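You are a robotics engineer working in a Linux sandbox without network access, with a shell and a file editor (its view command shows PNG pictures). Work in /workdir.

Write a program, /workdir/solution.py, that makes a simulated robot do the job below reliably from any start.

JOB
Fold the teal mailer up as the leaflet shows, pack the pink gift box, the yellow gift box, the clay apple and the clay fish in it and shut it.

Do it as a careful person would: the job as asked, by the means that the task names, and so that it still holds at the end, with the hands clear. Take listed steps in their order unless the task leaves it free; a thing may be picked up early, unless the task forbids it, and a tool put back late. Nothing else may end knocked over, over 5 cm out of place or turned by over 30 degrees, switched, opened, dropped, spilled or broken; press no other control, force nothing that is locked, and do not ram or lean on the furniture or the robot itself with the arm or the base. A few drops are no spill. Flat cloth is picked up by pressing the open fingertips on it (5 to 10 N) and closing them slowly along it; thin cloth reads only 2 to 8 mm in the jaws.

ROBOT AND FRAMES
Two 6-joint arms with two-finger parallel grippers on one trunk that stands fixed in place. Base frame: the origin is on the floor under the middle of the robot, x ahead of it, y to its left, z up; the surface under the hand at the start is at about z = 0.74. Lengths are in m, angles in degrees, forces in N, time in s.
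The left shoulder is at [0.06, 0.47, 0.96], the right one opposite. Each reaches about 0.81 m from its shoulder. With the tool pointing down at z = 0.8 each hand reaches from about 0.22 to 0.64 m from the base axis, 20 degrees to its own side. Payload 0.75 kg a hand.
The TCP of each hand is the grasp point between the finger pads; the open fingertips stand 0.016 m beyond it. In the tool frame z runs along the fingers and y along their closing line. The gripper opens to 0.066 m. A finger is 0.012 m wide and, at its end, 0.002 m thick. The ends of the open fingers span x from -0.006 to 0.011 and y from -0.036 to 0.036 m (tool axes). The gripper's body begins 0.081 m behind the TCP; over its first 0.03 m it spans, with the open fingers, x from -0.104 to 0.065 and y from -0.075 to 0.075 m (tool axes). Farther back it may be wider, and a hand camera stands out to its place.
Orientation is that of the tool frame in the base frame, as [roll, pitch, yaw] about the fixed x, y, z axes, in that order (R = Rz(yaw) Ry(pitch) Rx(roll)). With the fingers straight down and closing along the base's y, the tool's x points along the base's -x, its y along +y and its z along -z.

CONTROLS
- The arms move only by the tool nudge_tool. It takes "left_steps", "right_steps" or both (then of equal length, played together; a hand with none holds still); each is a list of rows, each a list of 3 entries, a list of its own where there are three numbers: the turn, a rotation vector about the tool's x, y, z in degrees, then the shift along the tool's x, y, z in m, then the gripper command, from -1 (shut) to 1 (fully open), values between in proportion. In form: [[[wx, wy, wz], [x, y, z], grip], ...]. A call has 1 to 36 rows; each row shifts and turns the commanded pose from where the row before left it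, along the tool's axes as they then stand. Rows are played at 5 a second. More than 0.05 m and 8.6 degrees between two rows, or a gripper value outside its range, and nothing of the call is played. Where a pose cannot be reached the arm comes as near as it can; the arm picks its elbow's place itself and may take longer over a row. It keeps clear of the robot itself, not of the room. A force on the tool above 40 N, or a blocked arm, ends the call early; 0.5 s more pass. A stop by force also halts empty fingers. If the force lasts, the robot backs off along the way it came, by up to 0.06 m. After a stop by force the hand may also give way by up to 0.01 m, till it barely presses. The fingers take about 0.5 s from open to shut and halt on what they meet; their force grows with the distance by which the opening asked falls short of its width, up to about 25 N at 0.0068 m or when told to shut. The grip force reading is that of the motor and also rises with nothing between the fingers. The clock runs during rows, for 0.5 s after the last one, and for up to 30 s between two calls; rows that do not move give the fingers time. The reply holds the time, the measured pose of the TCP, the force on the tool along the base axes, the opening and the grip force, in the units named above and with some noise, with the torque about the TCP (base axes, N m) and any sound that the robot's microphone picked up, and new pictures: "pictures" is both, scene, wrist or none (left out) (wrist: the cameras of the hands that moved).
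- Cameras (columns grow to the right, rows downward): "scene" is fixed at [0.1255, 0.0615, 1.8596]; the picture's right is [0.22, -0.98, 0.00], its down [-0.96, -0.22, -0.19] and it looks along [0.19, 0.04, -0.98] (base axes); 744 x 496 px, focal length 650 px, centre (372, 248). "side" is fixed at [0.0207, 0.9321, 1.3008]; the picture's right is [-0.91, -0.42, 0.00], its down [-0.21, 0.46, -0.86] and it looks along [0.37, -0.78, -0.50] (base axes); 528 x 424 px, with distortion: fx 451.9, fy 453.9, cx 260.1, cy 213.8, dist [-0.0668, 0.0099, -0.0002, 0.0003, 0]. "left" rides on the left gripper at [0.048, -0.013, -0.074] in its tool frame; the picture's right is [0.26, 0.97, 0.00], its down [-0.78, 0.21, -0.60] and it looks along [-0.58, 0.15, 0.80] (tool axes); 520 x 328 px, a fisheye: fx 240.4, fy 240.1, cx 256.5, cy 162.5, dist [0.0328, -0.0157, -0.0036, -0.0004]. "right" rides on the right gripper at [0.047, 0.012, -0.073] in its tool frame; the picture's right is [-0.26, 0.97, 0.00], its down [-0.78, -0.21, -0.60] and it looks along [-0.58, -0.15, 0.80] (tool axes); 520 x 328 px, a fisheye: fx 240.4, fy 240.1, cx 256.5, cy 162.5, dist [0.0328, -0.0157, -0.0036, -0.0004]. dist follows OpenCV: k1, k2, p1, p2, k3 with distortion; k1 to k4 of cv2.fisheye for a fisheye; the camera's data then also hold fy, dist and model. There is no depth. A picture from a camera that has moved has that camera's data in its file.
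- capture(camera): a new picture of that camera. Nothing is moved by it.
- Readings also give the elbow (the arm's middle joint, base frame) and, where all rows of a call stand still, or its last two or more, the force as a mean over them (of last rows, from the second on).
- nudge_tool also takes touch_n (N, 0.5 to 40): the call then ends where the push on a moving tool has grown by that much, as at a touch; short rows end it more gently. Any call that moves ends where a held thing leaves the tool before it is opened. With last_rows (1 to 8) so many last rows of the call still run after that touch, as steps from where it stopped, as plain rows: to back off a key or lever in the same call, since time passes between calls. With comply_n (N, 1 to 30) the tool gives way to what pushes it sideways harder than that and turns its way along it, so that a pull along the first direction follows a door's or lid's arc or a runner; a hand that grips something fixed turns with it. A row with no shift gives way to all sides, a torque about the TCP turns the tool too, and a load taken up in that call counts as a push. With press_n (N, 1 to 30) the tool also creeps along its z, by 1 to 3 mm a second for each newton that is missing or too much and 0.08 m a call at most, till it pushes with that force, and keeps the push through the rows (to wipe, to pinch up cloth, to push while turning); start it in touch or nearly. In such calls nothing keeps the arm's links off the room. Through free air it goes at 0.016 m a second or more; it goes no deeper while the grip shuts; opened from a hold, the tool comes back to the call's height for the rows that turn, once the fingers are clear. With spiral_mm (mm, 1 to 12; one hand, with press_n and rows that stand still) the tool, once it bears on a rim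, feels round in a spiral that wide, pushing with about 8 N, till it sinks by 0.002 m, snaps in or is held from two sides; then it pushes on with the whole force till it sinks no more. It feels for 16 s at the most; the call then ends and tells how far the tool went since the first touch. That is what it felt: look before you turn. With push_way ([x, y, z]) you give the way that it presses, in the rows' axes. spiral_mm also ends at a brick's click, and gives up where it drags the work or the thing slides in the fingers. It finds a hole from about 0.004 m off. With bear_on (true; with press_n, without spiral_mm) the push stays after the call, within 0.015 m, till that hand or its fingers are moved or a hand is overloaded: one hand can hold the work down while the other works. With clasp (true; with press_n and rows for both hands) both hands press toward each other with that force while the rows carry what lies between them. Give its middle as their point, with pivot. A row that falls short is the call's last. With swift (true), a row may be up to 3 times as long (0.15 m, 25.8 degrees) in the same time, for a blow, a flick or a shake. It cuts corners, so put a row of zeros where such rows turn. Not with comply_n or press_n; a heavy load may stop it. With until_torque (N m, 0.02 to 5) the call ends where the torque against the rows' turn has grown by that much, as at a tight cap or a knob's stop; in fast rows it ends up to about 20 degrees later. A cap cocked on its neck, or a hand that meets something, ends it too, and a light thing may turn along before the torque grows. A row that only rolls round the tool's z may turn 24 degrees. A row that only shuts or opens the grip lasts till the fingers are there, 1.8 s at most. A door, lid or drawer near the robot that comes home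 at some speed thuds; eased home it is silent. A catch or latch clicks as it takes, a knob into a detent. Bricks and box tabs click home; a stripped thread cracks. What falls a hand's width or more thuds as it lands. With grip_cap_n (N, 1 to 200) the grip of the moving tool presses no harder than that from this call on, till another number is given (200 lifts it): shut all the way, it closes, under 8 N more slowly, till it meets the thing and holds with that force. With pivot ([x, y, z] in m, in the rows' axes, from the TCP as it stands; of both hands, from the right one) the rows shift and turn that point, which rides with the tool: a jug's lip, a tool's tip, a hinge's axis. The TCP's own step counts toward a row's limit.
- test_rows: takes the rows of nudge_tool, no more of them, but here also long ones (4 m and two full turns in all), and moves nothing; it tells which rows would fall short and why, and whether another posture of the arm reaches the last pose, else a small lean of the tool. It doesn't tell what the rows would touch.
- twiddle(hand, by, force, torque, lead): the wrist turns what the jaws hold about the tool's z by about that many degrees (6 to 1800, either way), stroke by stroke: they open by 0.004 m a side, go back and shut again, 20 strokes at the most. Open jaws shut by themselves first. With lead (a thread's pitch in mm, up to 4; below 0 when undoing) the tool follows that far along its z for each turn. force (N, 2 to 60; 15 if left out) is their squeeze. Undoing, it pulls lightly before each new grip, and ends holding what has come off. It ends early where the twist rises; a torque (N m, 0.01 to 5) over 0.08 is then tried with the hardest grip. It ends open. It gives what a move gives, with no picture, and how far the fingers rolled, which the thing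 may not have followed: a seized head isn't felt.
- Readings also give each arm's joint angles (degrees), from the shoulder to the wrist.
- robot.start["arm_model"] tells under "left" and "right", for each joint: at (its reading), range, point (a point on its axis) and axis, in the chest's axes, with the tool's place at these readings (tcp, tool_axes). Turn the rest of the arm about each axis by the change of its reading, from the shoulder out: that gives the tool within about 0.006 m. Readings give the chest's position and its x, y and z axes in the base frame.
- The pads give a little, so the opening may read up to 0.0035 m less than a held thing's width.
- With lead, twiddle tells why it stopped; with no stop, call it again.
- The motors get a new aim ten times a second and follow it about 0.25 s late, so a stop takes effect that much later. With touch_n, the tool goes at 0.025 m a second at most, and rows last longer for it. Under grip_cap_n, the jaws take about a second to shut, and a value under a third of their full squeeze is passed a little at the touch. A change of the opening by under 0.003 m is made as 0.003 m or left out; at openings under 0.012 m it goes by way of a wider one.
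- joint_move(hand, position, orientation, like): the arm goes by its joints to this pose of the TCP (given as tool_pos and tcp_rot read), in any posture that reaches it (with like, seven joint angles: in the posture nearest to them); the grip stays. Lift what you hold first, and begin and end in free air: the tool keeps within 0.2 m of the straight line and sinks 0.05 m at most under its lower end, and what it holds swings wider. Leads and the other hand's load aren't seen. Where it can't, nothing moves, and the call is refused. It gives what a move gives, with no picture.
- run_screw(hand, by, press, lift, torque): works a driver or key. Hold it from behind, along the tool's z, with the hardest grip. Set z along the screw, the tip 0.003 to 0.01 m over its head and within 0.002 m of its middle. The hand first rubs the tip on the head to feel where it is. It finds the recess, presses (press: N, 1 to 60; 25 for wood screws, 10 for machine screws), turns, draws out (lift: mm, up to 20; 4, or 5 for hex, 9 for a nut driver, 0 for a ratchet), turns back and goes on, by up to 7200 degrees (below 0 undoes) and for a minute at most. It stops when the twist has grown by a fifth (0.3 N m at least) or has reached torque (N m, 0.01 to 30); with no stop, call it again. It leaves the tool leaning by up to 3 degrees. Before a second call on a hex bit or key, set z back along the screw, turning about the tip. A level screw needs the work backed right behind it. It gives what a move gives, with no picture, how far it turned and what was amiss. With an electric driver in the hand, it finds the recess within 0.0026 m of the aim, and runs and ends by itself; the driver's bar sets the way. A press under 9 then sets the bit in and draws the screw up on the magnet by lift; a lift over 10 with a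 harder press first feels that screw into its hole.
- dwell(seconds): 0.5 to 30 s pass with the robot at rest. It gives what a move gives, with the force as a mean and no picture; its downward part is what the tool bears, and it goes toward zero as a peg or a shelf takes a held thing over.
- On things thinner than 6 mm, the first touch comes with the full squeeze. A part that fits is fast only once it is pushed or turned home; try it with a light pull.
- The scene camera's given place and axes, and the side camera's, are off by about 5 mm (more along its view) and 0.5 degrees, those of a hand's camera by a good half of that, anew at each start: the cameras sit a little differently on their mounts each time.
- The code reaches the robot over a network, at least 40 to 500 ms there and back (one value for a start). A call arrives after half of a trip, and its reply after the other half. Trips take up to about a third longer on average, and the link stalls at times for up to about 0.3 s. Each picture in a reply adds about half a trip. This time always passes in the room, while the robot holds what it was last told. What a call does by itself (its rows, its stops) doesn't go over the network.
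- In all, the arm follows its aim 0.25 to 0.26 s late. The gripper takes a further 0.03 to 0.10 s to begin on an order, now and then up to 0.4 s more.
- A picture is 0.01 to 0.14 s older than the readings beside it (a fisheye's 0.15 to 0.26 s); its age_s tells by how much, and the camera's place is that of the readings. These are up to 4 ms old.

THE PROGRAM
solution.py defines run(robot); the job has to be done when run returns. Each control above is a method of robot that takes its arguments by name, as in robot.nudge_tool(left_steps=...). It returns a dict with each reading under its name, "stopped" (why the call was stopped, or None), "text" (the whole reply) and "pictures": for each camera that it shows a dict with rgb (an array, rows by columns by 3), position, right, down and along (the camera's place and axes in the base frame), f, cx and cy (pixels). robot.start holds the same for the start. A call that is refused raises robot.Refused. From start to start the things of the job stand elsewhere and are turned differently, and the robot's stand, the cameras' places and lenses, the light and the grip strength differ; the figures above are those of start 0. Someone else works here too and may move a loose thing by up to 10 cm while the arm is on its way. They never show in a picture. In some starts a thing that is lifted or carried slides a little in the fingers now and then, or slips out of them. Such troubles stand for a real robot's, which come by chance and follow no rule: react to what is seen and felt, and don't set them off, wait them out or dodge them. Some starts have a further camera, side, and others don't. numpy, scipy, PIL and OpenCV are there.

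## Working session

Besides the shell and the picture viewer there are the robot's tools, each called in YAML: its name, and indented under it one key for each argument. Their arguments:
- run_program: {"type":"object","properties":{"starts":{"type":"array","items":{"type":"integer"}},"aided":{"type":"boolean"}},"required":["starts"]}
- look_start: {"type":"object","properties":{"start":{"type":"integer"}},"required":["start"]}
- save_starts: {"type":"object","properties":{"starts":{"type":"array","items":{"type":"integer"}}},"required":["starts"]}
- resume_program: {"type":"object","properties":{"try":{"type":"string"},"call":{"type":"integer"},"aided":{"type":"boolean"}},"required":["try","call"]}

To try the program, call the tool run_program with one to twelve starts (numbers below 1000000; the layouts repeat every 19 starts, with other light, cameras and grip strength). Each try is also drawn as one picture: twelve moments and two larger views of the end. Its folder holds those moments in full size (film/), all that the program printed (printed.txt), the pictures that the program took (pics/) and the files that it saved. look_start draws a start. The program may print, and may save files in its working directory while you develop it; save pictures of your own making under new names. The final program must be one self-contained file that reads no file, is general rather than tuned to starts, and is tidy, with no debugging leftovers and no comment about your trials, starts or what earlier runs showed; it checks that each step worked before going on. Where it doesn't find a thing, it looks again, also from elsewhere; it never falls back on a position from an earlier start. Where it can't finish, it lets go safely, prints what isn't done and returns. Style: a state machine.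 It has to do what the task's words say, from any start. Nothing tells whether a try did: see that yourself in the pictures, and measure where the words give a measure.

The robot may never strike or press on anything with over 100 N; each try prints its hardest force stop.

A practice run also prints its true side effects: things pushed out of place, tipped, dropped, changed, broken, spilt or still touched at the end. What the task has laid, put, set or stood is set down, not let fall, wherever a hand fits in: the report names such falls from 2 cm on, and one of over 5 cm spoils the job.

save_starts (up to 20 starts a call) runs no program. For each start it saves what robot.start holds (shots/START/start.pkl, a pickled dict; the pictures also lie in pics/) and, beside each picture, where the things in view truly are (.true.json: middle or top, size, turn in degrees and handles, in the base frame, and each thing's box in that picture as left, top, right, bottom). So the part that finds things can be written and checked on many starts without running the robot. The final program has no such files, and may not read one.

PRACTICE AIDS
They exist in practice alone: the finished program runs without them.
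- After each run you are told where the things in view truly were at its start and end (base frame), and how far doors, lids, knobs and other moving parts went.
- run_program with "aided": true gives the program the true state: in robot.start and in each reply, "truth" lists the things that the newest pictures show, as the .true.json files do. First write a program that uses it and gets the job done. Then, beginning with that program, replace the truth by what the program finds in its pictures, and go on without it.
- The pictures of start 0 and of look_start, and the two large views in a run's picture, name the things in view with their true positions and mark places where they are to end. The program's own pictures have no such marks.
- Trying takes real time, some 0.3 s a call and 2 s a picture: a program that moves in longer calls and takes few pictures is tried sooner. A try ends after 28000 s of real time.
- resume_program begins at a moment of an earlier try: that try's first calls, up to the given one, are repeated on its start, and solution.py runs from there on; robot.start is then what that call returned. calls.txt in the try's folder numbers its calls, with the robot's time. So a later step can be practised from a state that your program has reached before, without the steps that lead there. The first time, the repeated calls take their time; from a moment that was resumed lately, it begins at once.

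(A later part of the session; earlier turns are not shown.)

View /workdir/view/p.png

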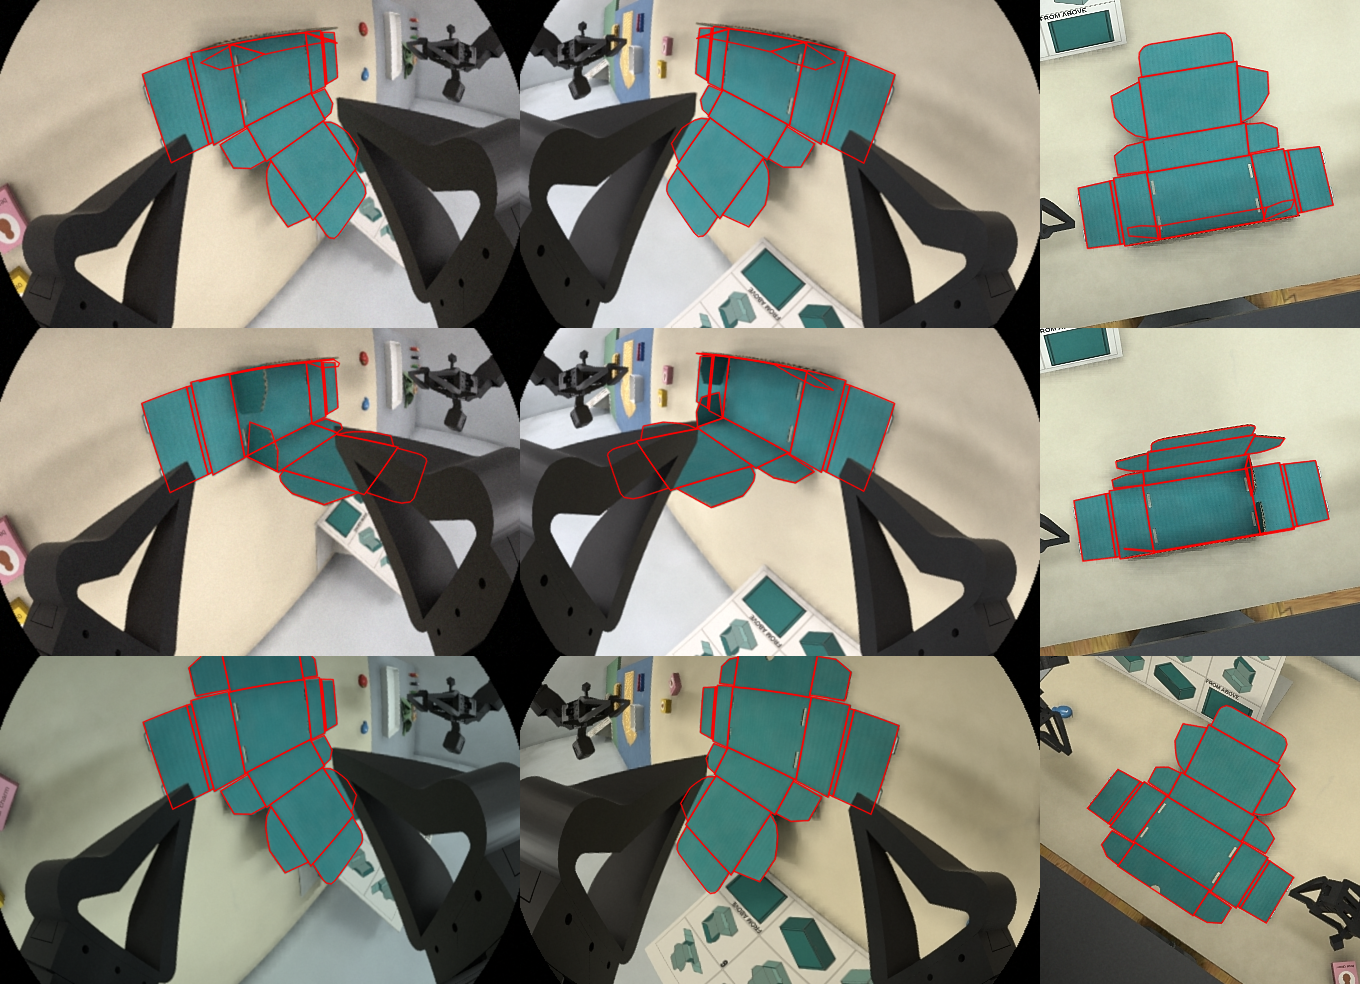

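```bash
cd /workdir && wc -l src/*.py && cat solution.py && cat dev.py
```

```text
  163 src/a_geometry.py
  215 src/b_motion.py
  246 src/c_seeing.py
  138 src/c_watching.py
  187 src/d_carrying.py
  266 src/e_folding.py
  112 src/f_closing.py
   72 src/g_job.py
 1399 total
import sys; sys.path.insert(0,'/workdir')
from dev import *
def run(robot):
    d=harness(Job)(robot)
    guard(d)
if __name__=='__main__':
    d=dryjob(Job,320,0,-90); d.things={n:Sighting(V(400,-410*hand_for(n),TABLE),0) for n in THINGS}; d.easiest=lambda *a:1
    d.look(); d.run()
"""dev harness: loads src/*.py into one namespace, logs, keeps state for resume, reads truth"""
import glob,pickle,json,os,copy,sys
for _f in sorted(glob.glob('/workdir/src/*.py')): exec(compile(open(_f).read(),_f,'exec'))
A=np.array
CAL={5:{1:[.7,.42,-.12,-1.87,-.49,4.99],-1:[-2.34,-.83,.86,6.52,.29,5.32]},14:{1:[.07,.43,-.49,-1.85,2.13,-1.78],-1:[.76,-.36,.29,-.91,-1.2,-.97]}}
def pname(n):
    n=n.replace('teal mailer ','')
    for a,b in((' wall top',' top'),(' wall',''),('lid wing','wing'),(' flap','')): n=n.replace(a,b)
    return n
def ab(k): return {'base':'B','front':'F','back':'K','lid':'L','tuck':'T'}.get(k) or ''.join(w[0] for w in k.split())
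class Spy:
    """wraps the robot: counts calls, keeps the truth"""
    def __init__(s,robot,n=0,T=None):
        s.r=robot; s.n=n; s.T=T or {}; s.start=robot.start; s.Refused=getattr(robot,'Refused',Exception); s.see(robot.start)
    def see(s,r):
        if r.get('truth'): s.fresh=set()
        for t in r.get('truth',[]): k=pname(t['name']); s.T[k]=t; s.fresh.add(k)
    fresh=set()
    def __getattr__(s,k):
        f=getattr(s.r,k)
        def g(**a):
            r=f(**a); s.last=r; s.n+=1; s.see(r); return r
        return g
    def folds(s): return {k:t['now'] for k,t in s.T.items() if 'now' in t}
    def frame(s):
        m=s.T['teal mailer']; return Frame.on_table(m['centre'][0]*1e3,m['centre'][1]*1e3,m['yaw'])
def hand_parts(w):
    box=lambda x,y,z:A([[a,b,c] for a in x for b in y for c in z],float); P={}
    for s in(1,-1):
        y=w/2
        P['fin%+d'%s]=np.vstack([box((-3.5,8.5),(s*y,s*(y+2)),(16,)),box((-23,28),(s*y,s*(y+25)),(-50,-60))])
        P['root%+d'%s]=box((-18,20),(s*(y+2),s*(y+22)),(-60,-81))
    P['rail']=box((-32,22),(-75,75),(-81,-90)); P['rail2']=box((-32,-10),(-75,75),(-90,-111)); P['body']=box((-30,25),(-25,25),(-90,-135))
    P['d405']=box((-21,21),(-21,21),(-23,0))@about_y(25).T+[-82.5,0,-104]; P['mount']=box((-70,-30),(-15,15),(-110,-130))
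    P['fish']=box((36,65),(-25,25),(-68,-95)); P['wrist']=box((-28,28),(-32,32),(-135,-215))
    return {k:p-TIP for k,p in P.items()}
from scipy.spatial import ConvexHull
def _grid(P,ds=3.):
    o=P.outline; lo,hi=o.min(0),o.max(0); g=np.stack(np.meshgrid(np.arange(lo[0],hi[0],ds*2),np.arange(lo[1],hi[1],ds*2)),-1).reshape(-1,2)
    g=g[[cv2.pointPolygonTest(o[:,:2].astype(np.float32),tuple(map(float,p)),False)>=0 for p in g]]
    e=np.vstack([a+(b-a)*np.linspace(0,1,int(np.linalg.norm(b-a)/ds)+2)[:,None] for a,b in zip(o,np.roll(o,1,0))])
    return np.vstack([np.c_[g,np.full(len(g),1.5)],e])
GRID={k:_grid(P) for k,P in PANELS.items()}
_H={}
def hulls(w):
    w=round(w)
    if w not in _H:
        o={}
        for k,p in hand_parts(w).items():
            h=ConvexHull(p); E={tuple(sorted((s[i],s[j]))) for s in h.simplices for i,j in((0,1),(1,2),(0,2))}
            o[k]=(h.equations,np.vstack([p[a]+(p[b]-p[a])*np.linspace(0,1,9)[:,None] for a,b in E]))
        _H[w]=o
    return _H[w]
def clear(pose,w,folds,other=None,lim=8,table=True):
    """clearances under lim of a hand (tip frame in the mailer frame) to panels, table, other hand"""
    F=panel_frames(folds); out={}
    for k,(eq,pts) in hulls(w).items():
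        if table: out[k,'table']=pose(pts)[:,2].min()
        for n in PANELS: out[k,ab(n)]=(pose.local(F[n](GRID[n]))@eq[:,:3].T+eq[:,3]).max(1).min()-1.5
        if other:
            for n,(_,p2) in hulls(other[1]).items(): out[k,'O'+n]=(pose.local(other[0](p2))@eq[:,:3].T+eq[:,3]).max(1).min()
    return ' '.join('%s/%s:%.0f'%(a,b,d) for (a,b),d in sorted(out.items(),key=lambda x:x[1]) if d<lim)
# ---- path-wide clearance check (dry runs)
G4={k:_grid(P,4.) for k,P in PANELS.items()}; _E={}
def eqs(w):
    w=round(w)
    if w not in _E:
        H=hulls(w); E=[np.unique(e.round(4),axis=0) for e,_ in H.values()]
        _E[w]=(list(H),np.vstack(E),np.cumsum([0]+[len(e) for e in E[:-1]]),[p for _,p in H.values()])
    return _E[w]
def gaps(pose,w,P):
    """(parts x) least distance and index of the nearest point"""
    names,E,idx,_=eqs(w); L=pose.local(P); m=np.flatnonzero((np.abs(L[:,0]+20)<125)&(np.abs(L[:,1])<110)&(L[:,2]<35))
    if not len(m): return np.full(len(names),35.),np.zeros(len(names),int)
    d=np.maximum.reduceat(L[m]@E[:,:3].T+E[:,3],idx,axis=1); return np.minimum(d.min(0),35),m[d.argmin(0)]
def sweep(s,rows,M,fo0,fo1,lim=7,flim=0):
    n=len(next(iter(rows.values()))); worst={}; I=M.inverse()
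    def note(k,d,i):
        if d<worst.get(k,(1e9,))[0]: worst[k]=(d,i)
    for i in range(n):
        t=i/max(n-1,1); F=panel_frames({k:fo0.get(k,0)+(fo1.get(k,0)-fo0.get(k,0))*t for k in {*fo0,*fo1}})
        P=np.vstack([F[k](G4[k]) for k in PANELS]); who=np.concatenate([[ab(k)]*len(G4[k]) for k in PANELS])
        st={k:(rows[k][i] if k in rows else (a.aim,a.grip)) for k,a in s.arms.items()}
        pose={k:I@s.arms[k].tip_at(st[k][0]) for k in st}; W={k:(st[k][1]+1)*33 for k in st}
        for k in st:
            h='R' if k>0 else 'L'; names,_,_,pts=eqs(W[k]); d,j=gaps(pose[k],W[k],P)
            for nm,x,y,p in zip(names,d,j,pts):
                note((h,nm,who[y]),x-1.5,i); w=M(pose[k](p))
                if not nm.startswith('fin'): note((h,nm,'table'),w[:,2].min()-TABLE,i)
                note((h,nm,'stand'),np.maximum(w[:,0]-180,w[:,2]-833).min()-8,i)
            pt=I(s.arms[k].chain(st[k][0])[1]); seg=pt[2]+(pt[3]-pt[2])*np.linspace(0,1,12)[:,None]
            note((h,'forearm','card'),np.linalg.norm(P[::5,None]-seg,axis=2).min()-45,i)
            m=np.ptp(s.arms[k].range,axis=1)/2-np.abs(st[k][0]-s.arms[k].range.mean(1)); note((h,'joint',str(m.argmin())),m.min()-1,i)
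        d,_=gaps(pose[1],W[1],pose[-1](np.vstack(eqs(W[-1])[3])))
        for nm,x in zip(eqs(W[1])[0],d): note(('R',nm,'hand'),x-3,i)
        cp={k:s.arms[k].command_for(st[k][0],0,rows[k][i][2] if k in rows else s.arms[k].push)@Frame(TIP) for k in st}
        d,_=gaps(cp[1],W[1],cp[-1](np.vstack(eqs(W[-1])[3])))
        for nm,x in zip(eqs(W[1])[0],d): note(('CMD',nm,'hand'),x-15,i)
        for k in st:
            for nm,p in zip(eqs(W[k])[0],eqs(W[k])[3]): w=cp[k](p); note(('CMD%+d'%k,nm,'stand'),np.maximum(w[:,0]-180,w[:,2]-833).min()-15,i)
    return ' '.join('%s.%s/%s:%.0f@%d'%(*k,d,i) for k,(d,i) in sorted(worst.items(),key=lambda x:x[1][0]) if d<(flim if k[1].startswith('fin') and k[2] not in('hand','stand') else lim))+' [%d]'%n

V=vec
def harness(Base):
    class X(Base):
        """the real program, logged, with its state kept for resuming and the truth beside its estimates"""
        snap=None; dry=False
        def __init__(s,robot,resume=None):
            s.hist={}; s.f=open('log.txt','w',buffering=1)
            if resume:
                H=pickle.load(open(glob.glob('/workdir/runs/%s*/hist.pkl'%resume[0])[0],'rb')); T,d=pickle.loads(H[resume[1]])
                s.hist={k:v for k,v in H.items() if k<=resume[1]}; s.__dict__.update(d); s.robot=Spy(robot,resume[1],T); s.reply=robot.start
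            else: Base.__init__(s,Spy(robot))
        def log(s,*a): print(*a,file=sys.stdout if s.dry else s.f)
        def save(s):
            if s.dry: return
            s.hist[s.robot.n]=pickle.dumps((s.robot.T,{k:v for k,v in s.__dict__.items() if k not in('robot','hist','f','reply','snap') and not callable(v) or k=='shape'}))
            pickle.dump(s.hist,open('hist.pkl','wb'))
        def tag(s):
            f=sys._getframe(2)
            while f.f_code.co_name in('go','act','squeeze','both','aside','glance','look','move','wait','hold_down','let_go','play'): f=f.f_back
            return '%s:%d'%(f.f_code.co_name[:10],f.f_lineno)
        def angles(s):
            T=s.robot.T
            if 'teal mailer' not in T: return ''
            m=T['teal mailer']
            return 'M%s y%d t%d '%(np.round(A(m['centre'])*1e3).astype(int).tolist(),m['yaw'],m['tilt'])+' '.join('%s=%.0f'%(ab(k),t['now']) for k,t in sorted(T.items()) if k in s.robot.fresh and abs(t.get('now',0))>0.7)
        def move(s,F,ways,fo=None,**kw):
            tag=s.tag()
            if s.dry:
                rows=s.trace(F,ways,**{k:v for k,v in kw.items() if k in('step','swing','by_joints')}); s.rows=getattr(s,'rows',0)+len(next(iter(rows.values())))+4
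                if s.shape: print(tag,sweep(s,rows,s.mailer,s.folds,s.folds),*[rows[k][-1][0].round().astype(int).tolist() for k in rows])
                for k,r in rows.items(): TRACE.extend((tag,k,q,g) for q,g,_ in r)
                return Base.move(s,F,ways,**kw)
            ok=Base.move(s,F,ways,**kw); s.save(); o='%d %s'%(s.robot.n,tag)
            for k in ways:
                a=s.arms[k]; p=F.local(a.pose.origin)
                o+=' %s%s e%s F%s w%.0f'%('R' if k>0 else 'L',p.round().astype(int).tolist(),(p-F.local(a.goal.origin)).round().astype(int).tolist(),(a.force@F.axes).round().astype(int).tolist(),a.width)
            ex=[l[:200] for l in s.reply['text'].split('\n') if not l.startswith(('time','left_','right_','chest','stops so')) and 'joints allow' not in l]
            if s.snap:
                fr=set(); reply=s.reply
                for c in s.snap.split(): s.robot.capture(camera=c); fr|=s.robot.fresh; s.save()
                s.robot.fresh=fr; o+=' | '+s.angles()
            s.log(o.replace(', ',','),ex or '','' if ok else 'STOPPED'); return ok
        def wait(s,t):
            if not s.dry: Base.wait(s,t); s.save()
        def play(s,c,**k):
            if not s.dry: return Base.play(s,c,**k)
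            for a in s.arms.values(): a.joints=a.aim-a.offsets
            return True
        def view(s,camera):
            if s.dry: return None
            v=Base.view(s,camera); v.picture=s.robot.last['pictures'][camera]; v.fresh=set(s.robot.fresh); v.start=v.pose; s.save(); return v
        def dump(s,kind,views,**k):
            pickle.dump(dict(T=s.robot.T,fresh=set().union(*[v.fresh for v in views]),views=[(v.picture,v.camera,v.arm,v.joints,v.start) for v in views],**k),open('%s%03d.pkl'%(kind,s.robot.n),'wb'))
        def calibrate(s,views):
            s.dump('cal',views,shape=s.shape); g=Base.calibrate(s,views); s.save()
            s.log(s.robot.n,'CAL good %.2f'%g,s.mailer.origin.round(1),round(s.mailer.yaw,1),s.angles(),*[e.round(1).tolist() for e in s.errors.values()]); return g
        def glance(s,cameras,ranges=None):
            s.assume({k:v[1] for k,v in (ranges or {}).items()})
            if s.dry: return []
            before=s.shape; views=Base.glance(s,cameras,ranges); s.dump('look',views,shape=before,ranges=ranges); s.save()
            s.robot.fresh=set().union(*[v.fresh for v in views])
            s.log(s.robot.n,'LOOK',s.tag(),'%.0f %.0f %.1f'%(*s.mailer.origin[:2],s.mailer.yaw),' '.join('%s=%.0f'%(ab(k),a) for k,a in sorted(s.folds.items()) if abs(a)>1.5),'mis',*['%.2f'%v.misfit(s.shape) for v in views],'\n      TRUE',s.angles(),'t=%.0f'%s.reply['time'])
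            return views
        def next_state(s):
            st=Base.next_state(s); s.save(); s.log(s.robot.n,'=====',st,'t=%.0f'%s.reply.get('time',0))
            return None if st and s.until(st) else st
        def recover(s,*a):
            s.log('RECOVER',*a); return Base.recover(s,*a)
        def until(s,st): return False
    return X
TRACE=[]
class DryBot:
    def __init__(s,i=14): s.start=pickle.load(open('/workdir/shots/%d/start.pkl'%i,'rb'))
    def __getattr__(s,k): return lambda **a:{}
def dryjob(Base,x=378,y=0,yaw=-90,i=14,**folds):
    os.makedirs('/tmp/dry',exist_ok=True); os.chdir('/tmp/dry')
    d=harness(Base)(DryBot(i)); d.dry=True; d.shape=Shape(Frame.on_table(x,y,yaw),folds); return d
def load(f):
    d=pickle.load(open(f,'rb')); vs=[]
    for p,c,arm,j,pose in d['views']:
        v=View(p); v.camera,v.arm,v.joints,v.pose,v.picture=c,arm,j,pose,p; vs.append(v)
    d['views']=vs; return d
MID={'front':(0,-88.3),'back':(0,88.6),'lid':(0,175.7),'tuck':(0,259.5)}
for _s,_n in SIDES.items(): MID.update({_n+' outer':(_s*122.7,0),_n+' top':(_s*155.6,0),_n+' inner':(_s*188.3,0),_n+' wing':(_s*107,177),_n+' front ear':(_s*117,-87.5),_n+' back ear':(_s*117,87.5)})
def true_flat(T):
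    K=[k for k in MID if k in T and abs(T[k]['now'])<1]; m=T['teal mailer']; P=A([(*MID[k],0) for k in K]); Q=A([T[k]['centre'][:2] for k in K])*1e3
    r=least_squares(lambda x:np.r_[(Frame.on_table(*x)(P)[:,:2]-Q).ravel(),2*(x[:2]-A(m['centre'][:2])*1e3)],[m['centre'][0]*1e3,m['centre'][1]*1e3,m['yaw']],loss='soft_l1'); return r.x,r.fun.std()
from PIL import Image
def pic(f):
    p=json.load(open(f[:-4]+'.json')); p['rgb']=A(Image.open(f).convert('RGB')); return p
def guard(d):
    import traceback
    try: d.run()
    except Exception: d.log(traceback.format_exc()[-700:])
```

```bash
cd /workdir && cat src/a_geometry.py src/b_motion.py
```

```text
"""Folds the teal mailer, packs four things into it and shuts it.

Lengths are in mm, angles in degrees unless said otherwise, forces in N. The mailer's frame lies on the
table under the middle of its base: u runs along the long side to the right, v toward the lid, z up.
"""
import re
from collections import Counter, namedtuple

import cv2
import numpy as np
from scipy.ndimage import map_coordinates
from scipy.optimize import least_squares
from scipy.spatial.transform import Rotation

TABLE = 740.0
UP = np.array([0.0, 0.0, 1.0])


class Trouble(Exception):
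    """A step did not work and cannot be put right."""


class Stopped(Exception):
    """A move was cut short."""


# ---------------------------------------------------------------- geometry

def vec(*values):
    return np.array(values, float)


def unit(v):
    return np.asarray(v, float) / np.linalg.norm(v)


def cosd(angle):
    return np.cos(np.radians(angle))


def sind(angle):
    return np.sin(np.radians(angle))


def wrap(angle, period=360.0):
    return (angle + period / 2) % period - period / 2


def heading(angle):
    return vec(cosd(angle), sind(angle), 0)


def bearing(v):
    return float(np.degrees(np.arctan2(v[1], v[0])))


def turn(rotation_vector):
    """The matrix of a rotation vector given in degrees."""
    return cv2.Rodrigues(np.radians(np.asarray(rotation_vector, float)))[0]


def turn_vector(matrix):
    return Rotation.from_matrix(matrix).as_rotvec(degrees=True)


def to_front(angle):
    """Tips a hand over toward the front of the mailer, or turns the back wall up."""
    return turn([angle, 0, 0])


def about_y(angle):
    return turn([0, angle, 0])


def about_z(angle):
    return turn([0, 0, angle])


class Frame:
    """A rigid placement: calling it takes local points to the outer frame."""

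    def __init__(self, origin=(0, 0, 0), axes=np.eye(3)):
        self.origin, self.axes = np.array(origin, float), np.array(axes, float)

    @classmethod
    def on_table(cls, x, y, yaw):
        return cls((x, y, TABLE), about_z(yaw))

    @property
    def yaw(self):
        return bearing(self.axes[:, 0])

    def __call__(self, points):
        return np.asarray(points, float) @ self.axes.T + self.origin

    def local(self, points):
        return (np.asarray(points, float) - self.origin) @ self.axes

    def __matmul__(self, inner):
        return Frame(self(inner.origin), self.axes @ inner.axes)

    def inverse(self):
        return Frame(self.local([0, 0, 0]), self.axes.T)


# ---------------------------------------------------------------- the mailer

BOARD = 3.0
WALL_HINGE, LID_HINGE, TUCK_HINGE = 59.0, 118.2, 233.2
EAR_HINGE, WING_HINGE = 90.0, 82.0
OUTER_HINGE, TOP_HINGE, INNER_HINGE, INNER_END, TAB_END = 93.2, 152.2, 159.1, 215.7, 218.8
EAR_END = 144.0
SIDES = {1: "right", -1: "left"}
ENDS = {-1: "front", 1: "back"}

Panel = namedtuple("Panel", "parent hinge outward outline")


def mailer_panels():
    """The panels of the flat blank, parents first: each turns up about a line through `hinge`."""
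    def both_ways(half):
        return half + [(-u, v) for u, v in reversed(half)]

    def panel(parent, hinge, outward, outline, su=1, sv=1):
        flip = vec(su, sv, 1)
        points = np.array([(u, v, BOARD / 2) for u, v in outline]) * flip
        if cv2.contourArea(points[:, :2].astype(np.float32), oriented=True) < 0:
            points = points[::-1]
        return Panel(parent, vec(*hinge, BOARD / 2) * flip, vec(*outward, 0) * flip, points)

    panels = {"base": panel(None, (0, 0), (0, 0), both_ways([(OUTER_HINGE, -WALL_HINGE), (OUTER_HINGE, WALL_HINGE)]))}
    for end, name in ENDS.items():
        top = 117.5 if end < 0 else LID_HINGE
        panels[name] = panel("base", (0, WALL_HINGE), (0, 1), both_ways([(90, WALL_HINGE), (90, top)]), sv=end)
    panels["lid"] = panel("back", (0, LID_HINGE), (0, 1), both_ways([(82.5, LID_HINGE), (82.5, TUCK_HINGE)]))
    panels["tuck"] = panel("lid", (0, TUCK_HINGE), (0, 1),
                           both_ways([(77, TUCK_HINGE), (77, 266), (75, 275), (67, 283.5), (57, 285.8)]))
    for s, side in SIDES.items():
        for end, name in ENDS.items():
            panels[f"{side} {name} ear"] = panel(name, (EAR_HINGE, 0), (1, 0), [
                (90, 62), (EAR_END, 64), (EAR_END, 99.5), (120, 113.5), (90, 116)], s, end)
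        panels[f"{side} outer"] = panel("base", (OUTER_HINGE, 0), (1, 0), [
            (OUTER_HINGE, -60), (TOP_HINGE, -60), (TOP_HINGE, 60), (OUTER_HINGE, 60)], s)
        panels[f"{side} top"] = panel(f"{side} outer", (TOP_HINGE, 0), (1, 0), [
            (TOP_HINGE, -56), (INNER_HINGE, -56), (INNER_HINGE, 56), (TOP_HINGE, 56)], s)
        panels[f"{side} inner"] = panel(f"{side} top", (INNER_HINGE, 0), (1, 0), [
            (INNER_HINGE, -56), (INNER_END, -53), (INNER_END, 53), (INNER_HINGE, 56)], s)
        panels[f"{side} wing"] = panel("lid", (WING_HINGE, 0), (1, 0), [
            (82, 121), (102, 129.7), (114, 140.6), (124, 155.4), (132, 169.6), (132, 208.6), (82, 225.7)], s)
    return panels


PANELS = mailer_panels()


def panel_frames(folds):
    """For each panel, the placement that takes its flat coordinates to the mailer's frame."""
    frames = {"base": Frame()}
    for name, panel in PANELS.items():
        if panel.parent:
            axes = turn(np.cross(panel.outward, UP) * folds.get(name, 0.0))
            frames[name] = frames[panel.parent] @ Frame(panel.hinge - axes @ panel.hinge, axes)
    return frames
# ---------------------------------------------------------------- arms

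TIP = vec(2.5, 0, 16)                    # the middle of the fingertips, from the TCP
FULL_OPENING = 66.0
OPEN, SHUT = 1.0, -1.0
JOINTS = [0, 1, 3, 4, 5, 6]              # the readings that belong to real joints
PLAY = vec(0.07, 0.8, 0.33, 0.35, 0.35, 0.22)       # how far friction holds a joint behind its aim
SAG = vec(0, 0.3, 0.05, 0, 0.12, 0.1)               # how far a joint rests from its aim
STIFFNESS = vec(72, 270, 260, 90, 150, 10) * 1000   # N mm per radian
NEUTRAL = vec(0, 0, 0, 0, 90, 0)                    # of two wrist postures, the one nearer to this is taken

Way = namedtuple("Way", "tip axes grip push", defaults=(None, None, None, None))
Way.__doc__ = "A pose of the fingertips, a grip and the force to press with; None keeps what was."


def opening(width):
    return 2 * width / FULL_OPENING - 1


def tool(camera_side, lean=0.0, toward=0.0):
    """Tool axes: fingers down, the big camera block toward `camera_side`, then leaned to point `toward`."""
    x = -heading(camera_side)
    return turn(np.cross(heading(toward), UP) * lean) @ np.column_stack([x, np.cross(-UP, x), -UP])


class Arm:
    """One arm: its kinematics, what its readings are off by, and what it was last told."""

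    def __init__(self, side, start):
        self.side, self.name = side, SIDES[side]
        model = start["arm_model"][self.name]
        points = np.array(model["point"])[JOINTS] * 1000 + np.array(start["chest position"]) * 1000
        self.shoulder = points[1].round(0)
        self.upper_arm, self.forearm, self.hand = vec(60, 0, 300), 300.0, 200.0
        self.range = np.array(model["range"], float)[JOINTS]
        self.offsets, self.shift = np.zeros(6), np.zeros(3)
        self.grip, self.push = OPEN, np.zeros(3)
        self.read(start)
        self.relax()
        self.command = self.reading

    def chain(self, q):
        """The TCP's frame, and a point on and the direction of each joint's axis."""
        s = self.side
        waist = about_z(s * q[0])
        upper = waist @ about_y(q[1])
        fore = upper @ about_y(q[2])
        rolled = fore @ about_z(s * q[3])
        axes = rolled @ about_y(q[4]) @ about_z(s * q[5])
        elbow = self.shoulder + upper @ self.upper_arm
        wrist = elbow + fore[:, 2] * self.forearm
        points = np.array([self.shoulder, self.shoulder, elbow, wrist, wrist, wrist])
        lines = np.array([s * UP, waist[:, 1], waist[:, 1], s * fore[:, 2], rolled[:, 1], s * axes[:, 2]])
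        return Frame(wrist + axes[:, 2] * self.hand, axes), points, lines

    def tip_at(self, q):
        return Frame(self.shift) @ self.chain(q)[0] @ Frame(TIP)

    def solve(self, tcp, near):
        """The joint angles nearest to `near` that give this TCP frame, ranges aside; None if it is too far."""
        reach = tcp.origin - tcp.axes[:, 2] * self.hand - self.shoulder
        span, upper = np.linalg.norm(reach), np.linalg.norm(self.upper_arm)
        if span >= upper + self.forearm:
            return None
        slope = bearing([reach[2], np.hypot(*reach[:2])])
        bends = [np.degrees(np.arccos((a * a + span * span - b * b) / (2 * a * span)))
                 for a, b in ((upper, self.forearm), (self.forearm, upper))]
        q1 = slope - bends[0] - bearing(self.upper_arm[::-2])
        q2 = slope + bends[1] - q1
        w = (about_z(bearing(reach)) @ about_y(q1 + q2)).T @ tcp.axes
        roll, spin = self.side * bearing(w[:, 2]), self.side * bearing([-w[2, 0], w[2, 1]])
        pitch = np.degrees(np.arccos(np.clip(w[2, 2], -1, 1)))
        options = [vec(self.side * bearing(reach), q1, q2, wrap(roll + k), sign * pitch, wrap(spin + k))
                   for k, sign in ((0, 1), (180, -1))]
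        return min(options, key=lambda q: np.abs(q - near)[3:5].sum())

    def joints_for(self, tip, axes, near):
        """The true joint angles for a pose of the fingertips; None if the arm cannot take it."""
        q = self.solve(Frame(tip - axes @ TIP - self.shift, axes), near)
        if q is None or np.any(np.abs(q - self.offsets - self.range.mean(1)) > np.ptp(self.range, axis=1) / 2 - 1.5):
            return None
        return q

    def read(self, reply):
        axes = Rotation.from_euler("xyz", reply[self.name + "_tcp_rot"], degrees=True).as_matrix()
        self.reading = Frame(np.array(reply[self.name + "_tool_pos"]) * 1000, axes)
        self.joints = np.array(reply[self.name + "_joint angles"])[JOINTS]
        if abs(self.joints[4]) > 10:
            finer = self.solve(self.reading, self.joints)
            if finer is not None and np.abs(finer - self.joints).max() < 1:
                self.joints = finer
        self.force = np.array(reply[self.name + "_force"])
        self.width = reply[self.name + "_grip_width"] * 1000

    def relax(self):
        """Lets the next move begin from where the arm stands, without a push."""
        self.aim, self.push = self.joints + self.offsets, np.zeros(3)

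    @property
    def pose(self):
        """Where the fingertips truly are."""
        return self.tip_at(self.joints + self.offsets)

    @property
    def goal(self):
        """Where the fingertips are meant to be."""
        return self.tip_at(self.aim)

    def command_for(self, q, moving, push):
        """The TCP frame to ask for so that the soft joints come to `q` and the tips press with `push`."""
        tcp, points, lines = self.chain(q)
        give = np.degrees(np.cross(lines, tcp(TIP) - points) @ push / STIFFNESS)
        asked = np.clip(q - self.offsets - SAG + PLAY * moving + give, self.range[:, 0] + 0.2, self.range[:, 1] - 0.2)
        return self.chain(asked)[0]


class Hands:
    """Moves both arms along fingertip paths and takes the pictures."""

    def __init__(self, robot):
        self.robot = robot
        self.arms = {side: Arm(side, robot.start) for side in SIDES}
        self.reply, self.clicks, self.adrift = robot.start, 0, False

    def take(self, reply):
        self.reply = reply
        self.clicks += str(reply.get("heard")).count("click")
        for arm in self.arms.values():
            arm.read(reply)

    def trace(self, frame, ways, step=30.0, swing=7.0, by_joints=False):
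        """Rows of (joint angles, grip, push) for each side, the ways of both sides played together."""
        rows = {side: [(self.arms[side].aim, self.arms[side].grip, self.arms[side].push)] for side in ways}
        for i in range(max(map(len, ways.values()))):
            legs, count = {}, 1
            for side, path in ways.items():
                arm, way = self.arms[side], path[i] if i < len(path) else Way()
                q, grip, push = rows[side][-1]
                start = arm.tip_at(q)
                end = Frame(start.origin if way.tip is None else frame(way.tip),
                            start.axes if way.axes is None else frame.axes @ way.axes)
                twist = turn_vector(start.axes.T @ end.axes)
                last = arm.joints_for(end.origin, end.axes, NEUTRAL if by_joints else q)
                if last is None:
                    raise Trouble(f"the {arm.name} hand cannot reach {end.origin.round()}")
                angle = np.abs(last - q)[3:].sum() if by_joints else np.linalg.norm(twist)
                count = max(count, int(np.ceil(max(np.linalg.norm(end.origin - start.origin) / step, angle / swing))))
                legs[side] = (q, last, start, end, twist, grip, grip if way.grip is None else way.grip,
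                              push, push if way.push is None else frame.axes @ way.push)
            for side, (q, last, start, end, twist, grip0, grip1, push0, push1) in legs.items():
                for t in np.arange(1, count + 1) / count:
                    tip = start.origin + (end.origin - start.origin) * t
                    arm = self.arms[side]
                    now = q + (last - q) * t if by_joints else \
                        arm.joints_for(tip, start.axes @ turn(twist * t), rows[side][-1][0])
                    if now is None or np.abs(now - rows[side][-1][0]).max() > 60:
                        raise Trouble(f"the {arm.name} hand cannot pass {tip.round()}")
                    rows[side].append((now, grip0 + (grip1 - grip0) * t, push0 + (push1 - push0) * t))
        return rows

    def move(self, frame, ways, step=30.0, swing=7.0, by_joints=False, **options):
        """Plays paths given in `frame` as {side: [Way, ...]}; returns whether they ran to their end."""
        rows = self.trace(frame, ways, step, swing, by_joints)
        commands = {}
        for side, path in rows.items():
            arm, moving = self.arms[side], np.zeros(6)
            commands[side] = []
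            for (before, _, _), (q, grip, push) in zip(path, path[1:] + path[-1:]):
                moving = np.clip(moving + (q - before) / 0.15, -1, 1)
                commands[side].append((arm.command_for(q, moving, push), grip))
            commands[side].append((arm.command_for(q, 0, push), grip))
            arm.aim, arm.grip, arm.push = path[-1]
        return self.play(commands, **options)

    def play(self, commands, **options):
        """Sends TCP frames as rows, split where a row would be too long and into calls of 36 rows."""
        steps = {side: [] for side in commands}
        poses = {side: [self.arms[side].command] for side in commands}
        for targets in zip(*commands.values()):
            legs = {side: (poses[side][-1], frame, turn_vector(poses[side][-1].axes.T @ frame.axes), grip)
                    for side, (frame, grip) in zip(commands, targets)}
            parts = 1 + int(max(max(np.linalg.norm(b.origin - a.origin) / 48, np.linalg.norm(twist) / 8.3)
                                for a, b, twist, _ in legs.values()))
            for side, (a, b, twist, grip) in legs.items():
                for _ in range(parts):
                    shift = (b.origin - a.origin) @ poses[side][-1].axes / parts
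                    steps[side].append([(twist / parts).tolist(), (shift / 1000).tolist(), float(grip)])
                    poses[side].append(poses[side][-1] @ Frame(shift, turn(twist / parts)))
        for first in range(0, len(next(iter(steps.values()))), 36):
            rows = {SIDES[side] + "_steps": path[first:first + 36] for side, path in steps.items()}
            self.take(self.robot.nudge_tool(**rows, **options))
            short = re.search(r"out of reach\D*(\d+)", self.reply["text"])
            for side, path in poses.items():
                self.arms[side].command = path[min(first + (int(short[1]) if short else 36), len(path) - 1)]
            if self.reply["stopped"]:
                for arm in self.arms.values():
                    arm.command = arm.reading
            if self.reply["stopped"] or short:
                self.adrift = True
                for side in commands:
                    self.arms[side].relax()
                return False
        return True

    def realign(self):
        """Rows count from a commanded pose that a stop leaves uncertain; this sets it anew, in free air."""
        for arm in self.arms.values():
            self.take(self.robot.joint_move(
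                hand=arm.name, position=(arm.command.origin / 1000).tolist(),
                orientation=Rotation.from_matrix(arm.command.axes).as_euler("xyz", degrees=True).tolist(),
                like=list(self.reply[arm.name + "_joint angles"])))
        self.adrift = False

    def wait(self, seconds):
        self.take(self.robot.dwell(seconds=seconds))
```

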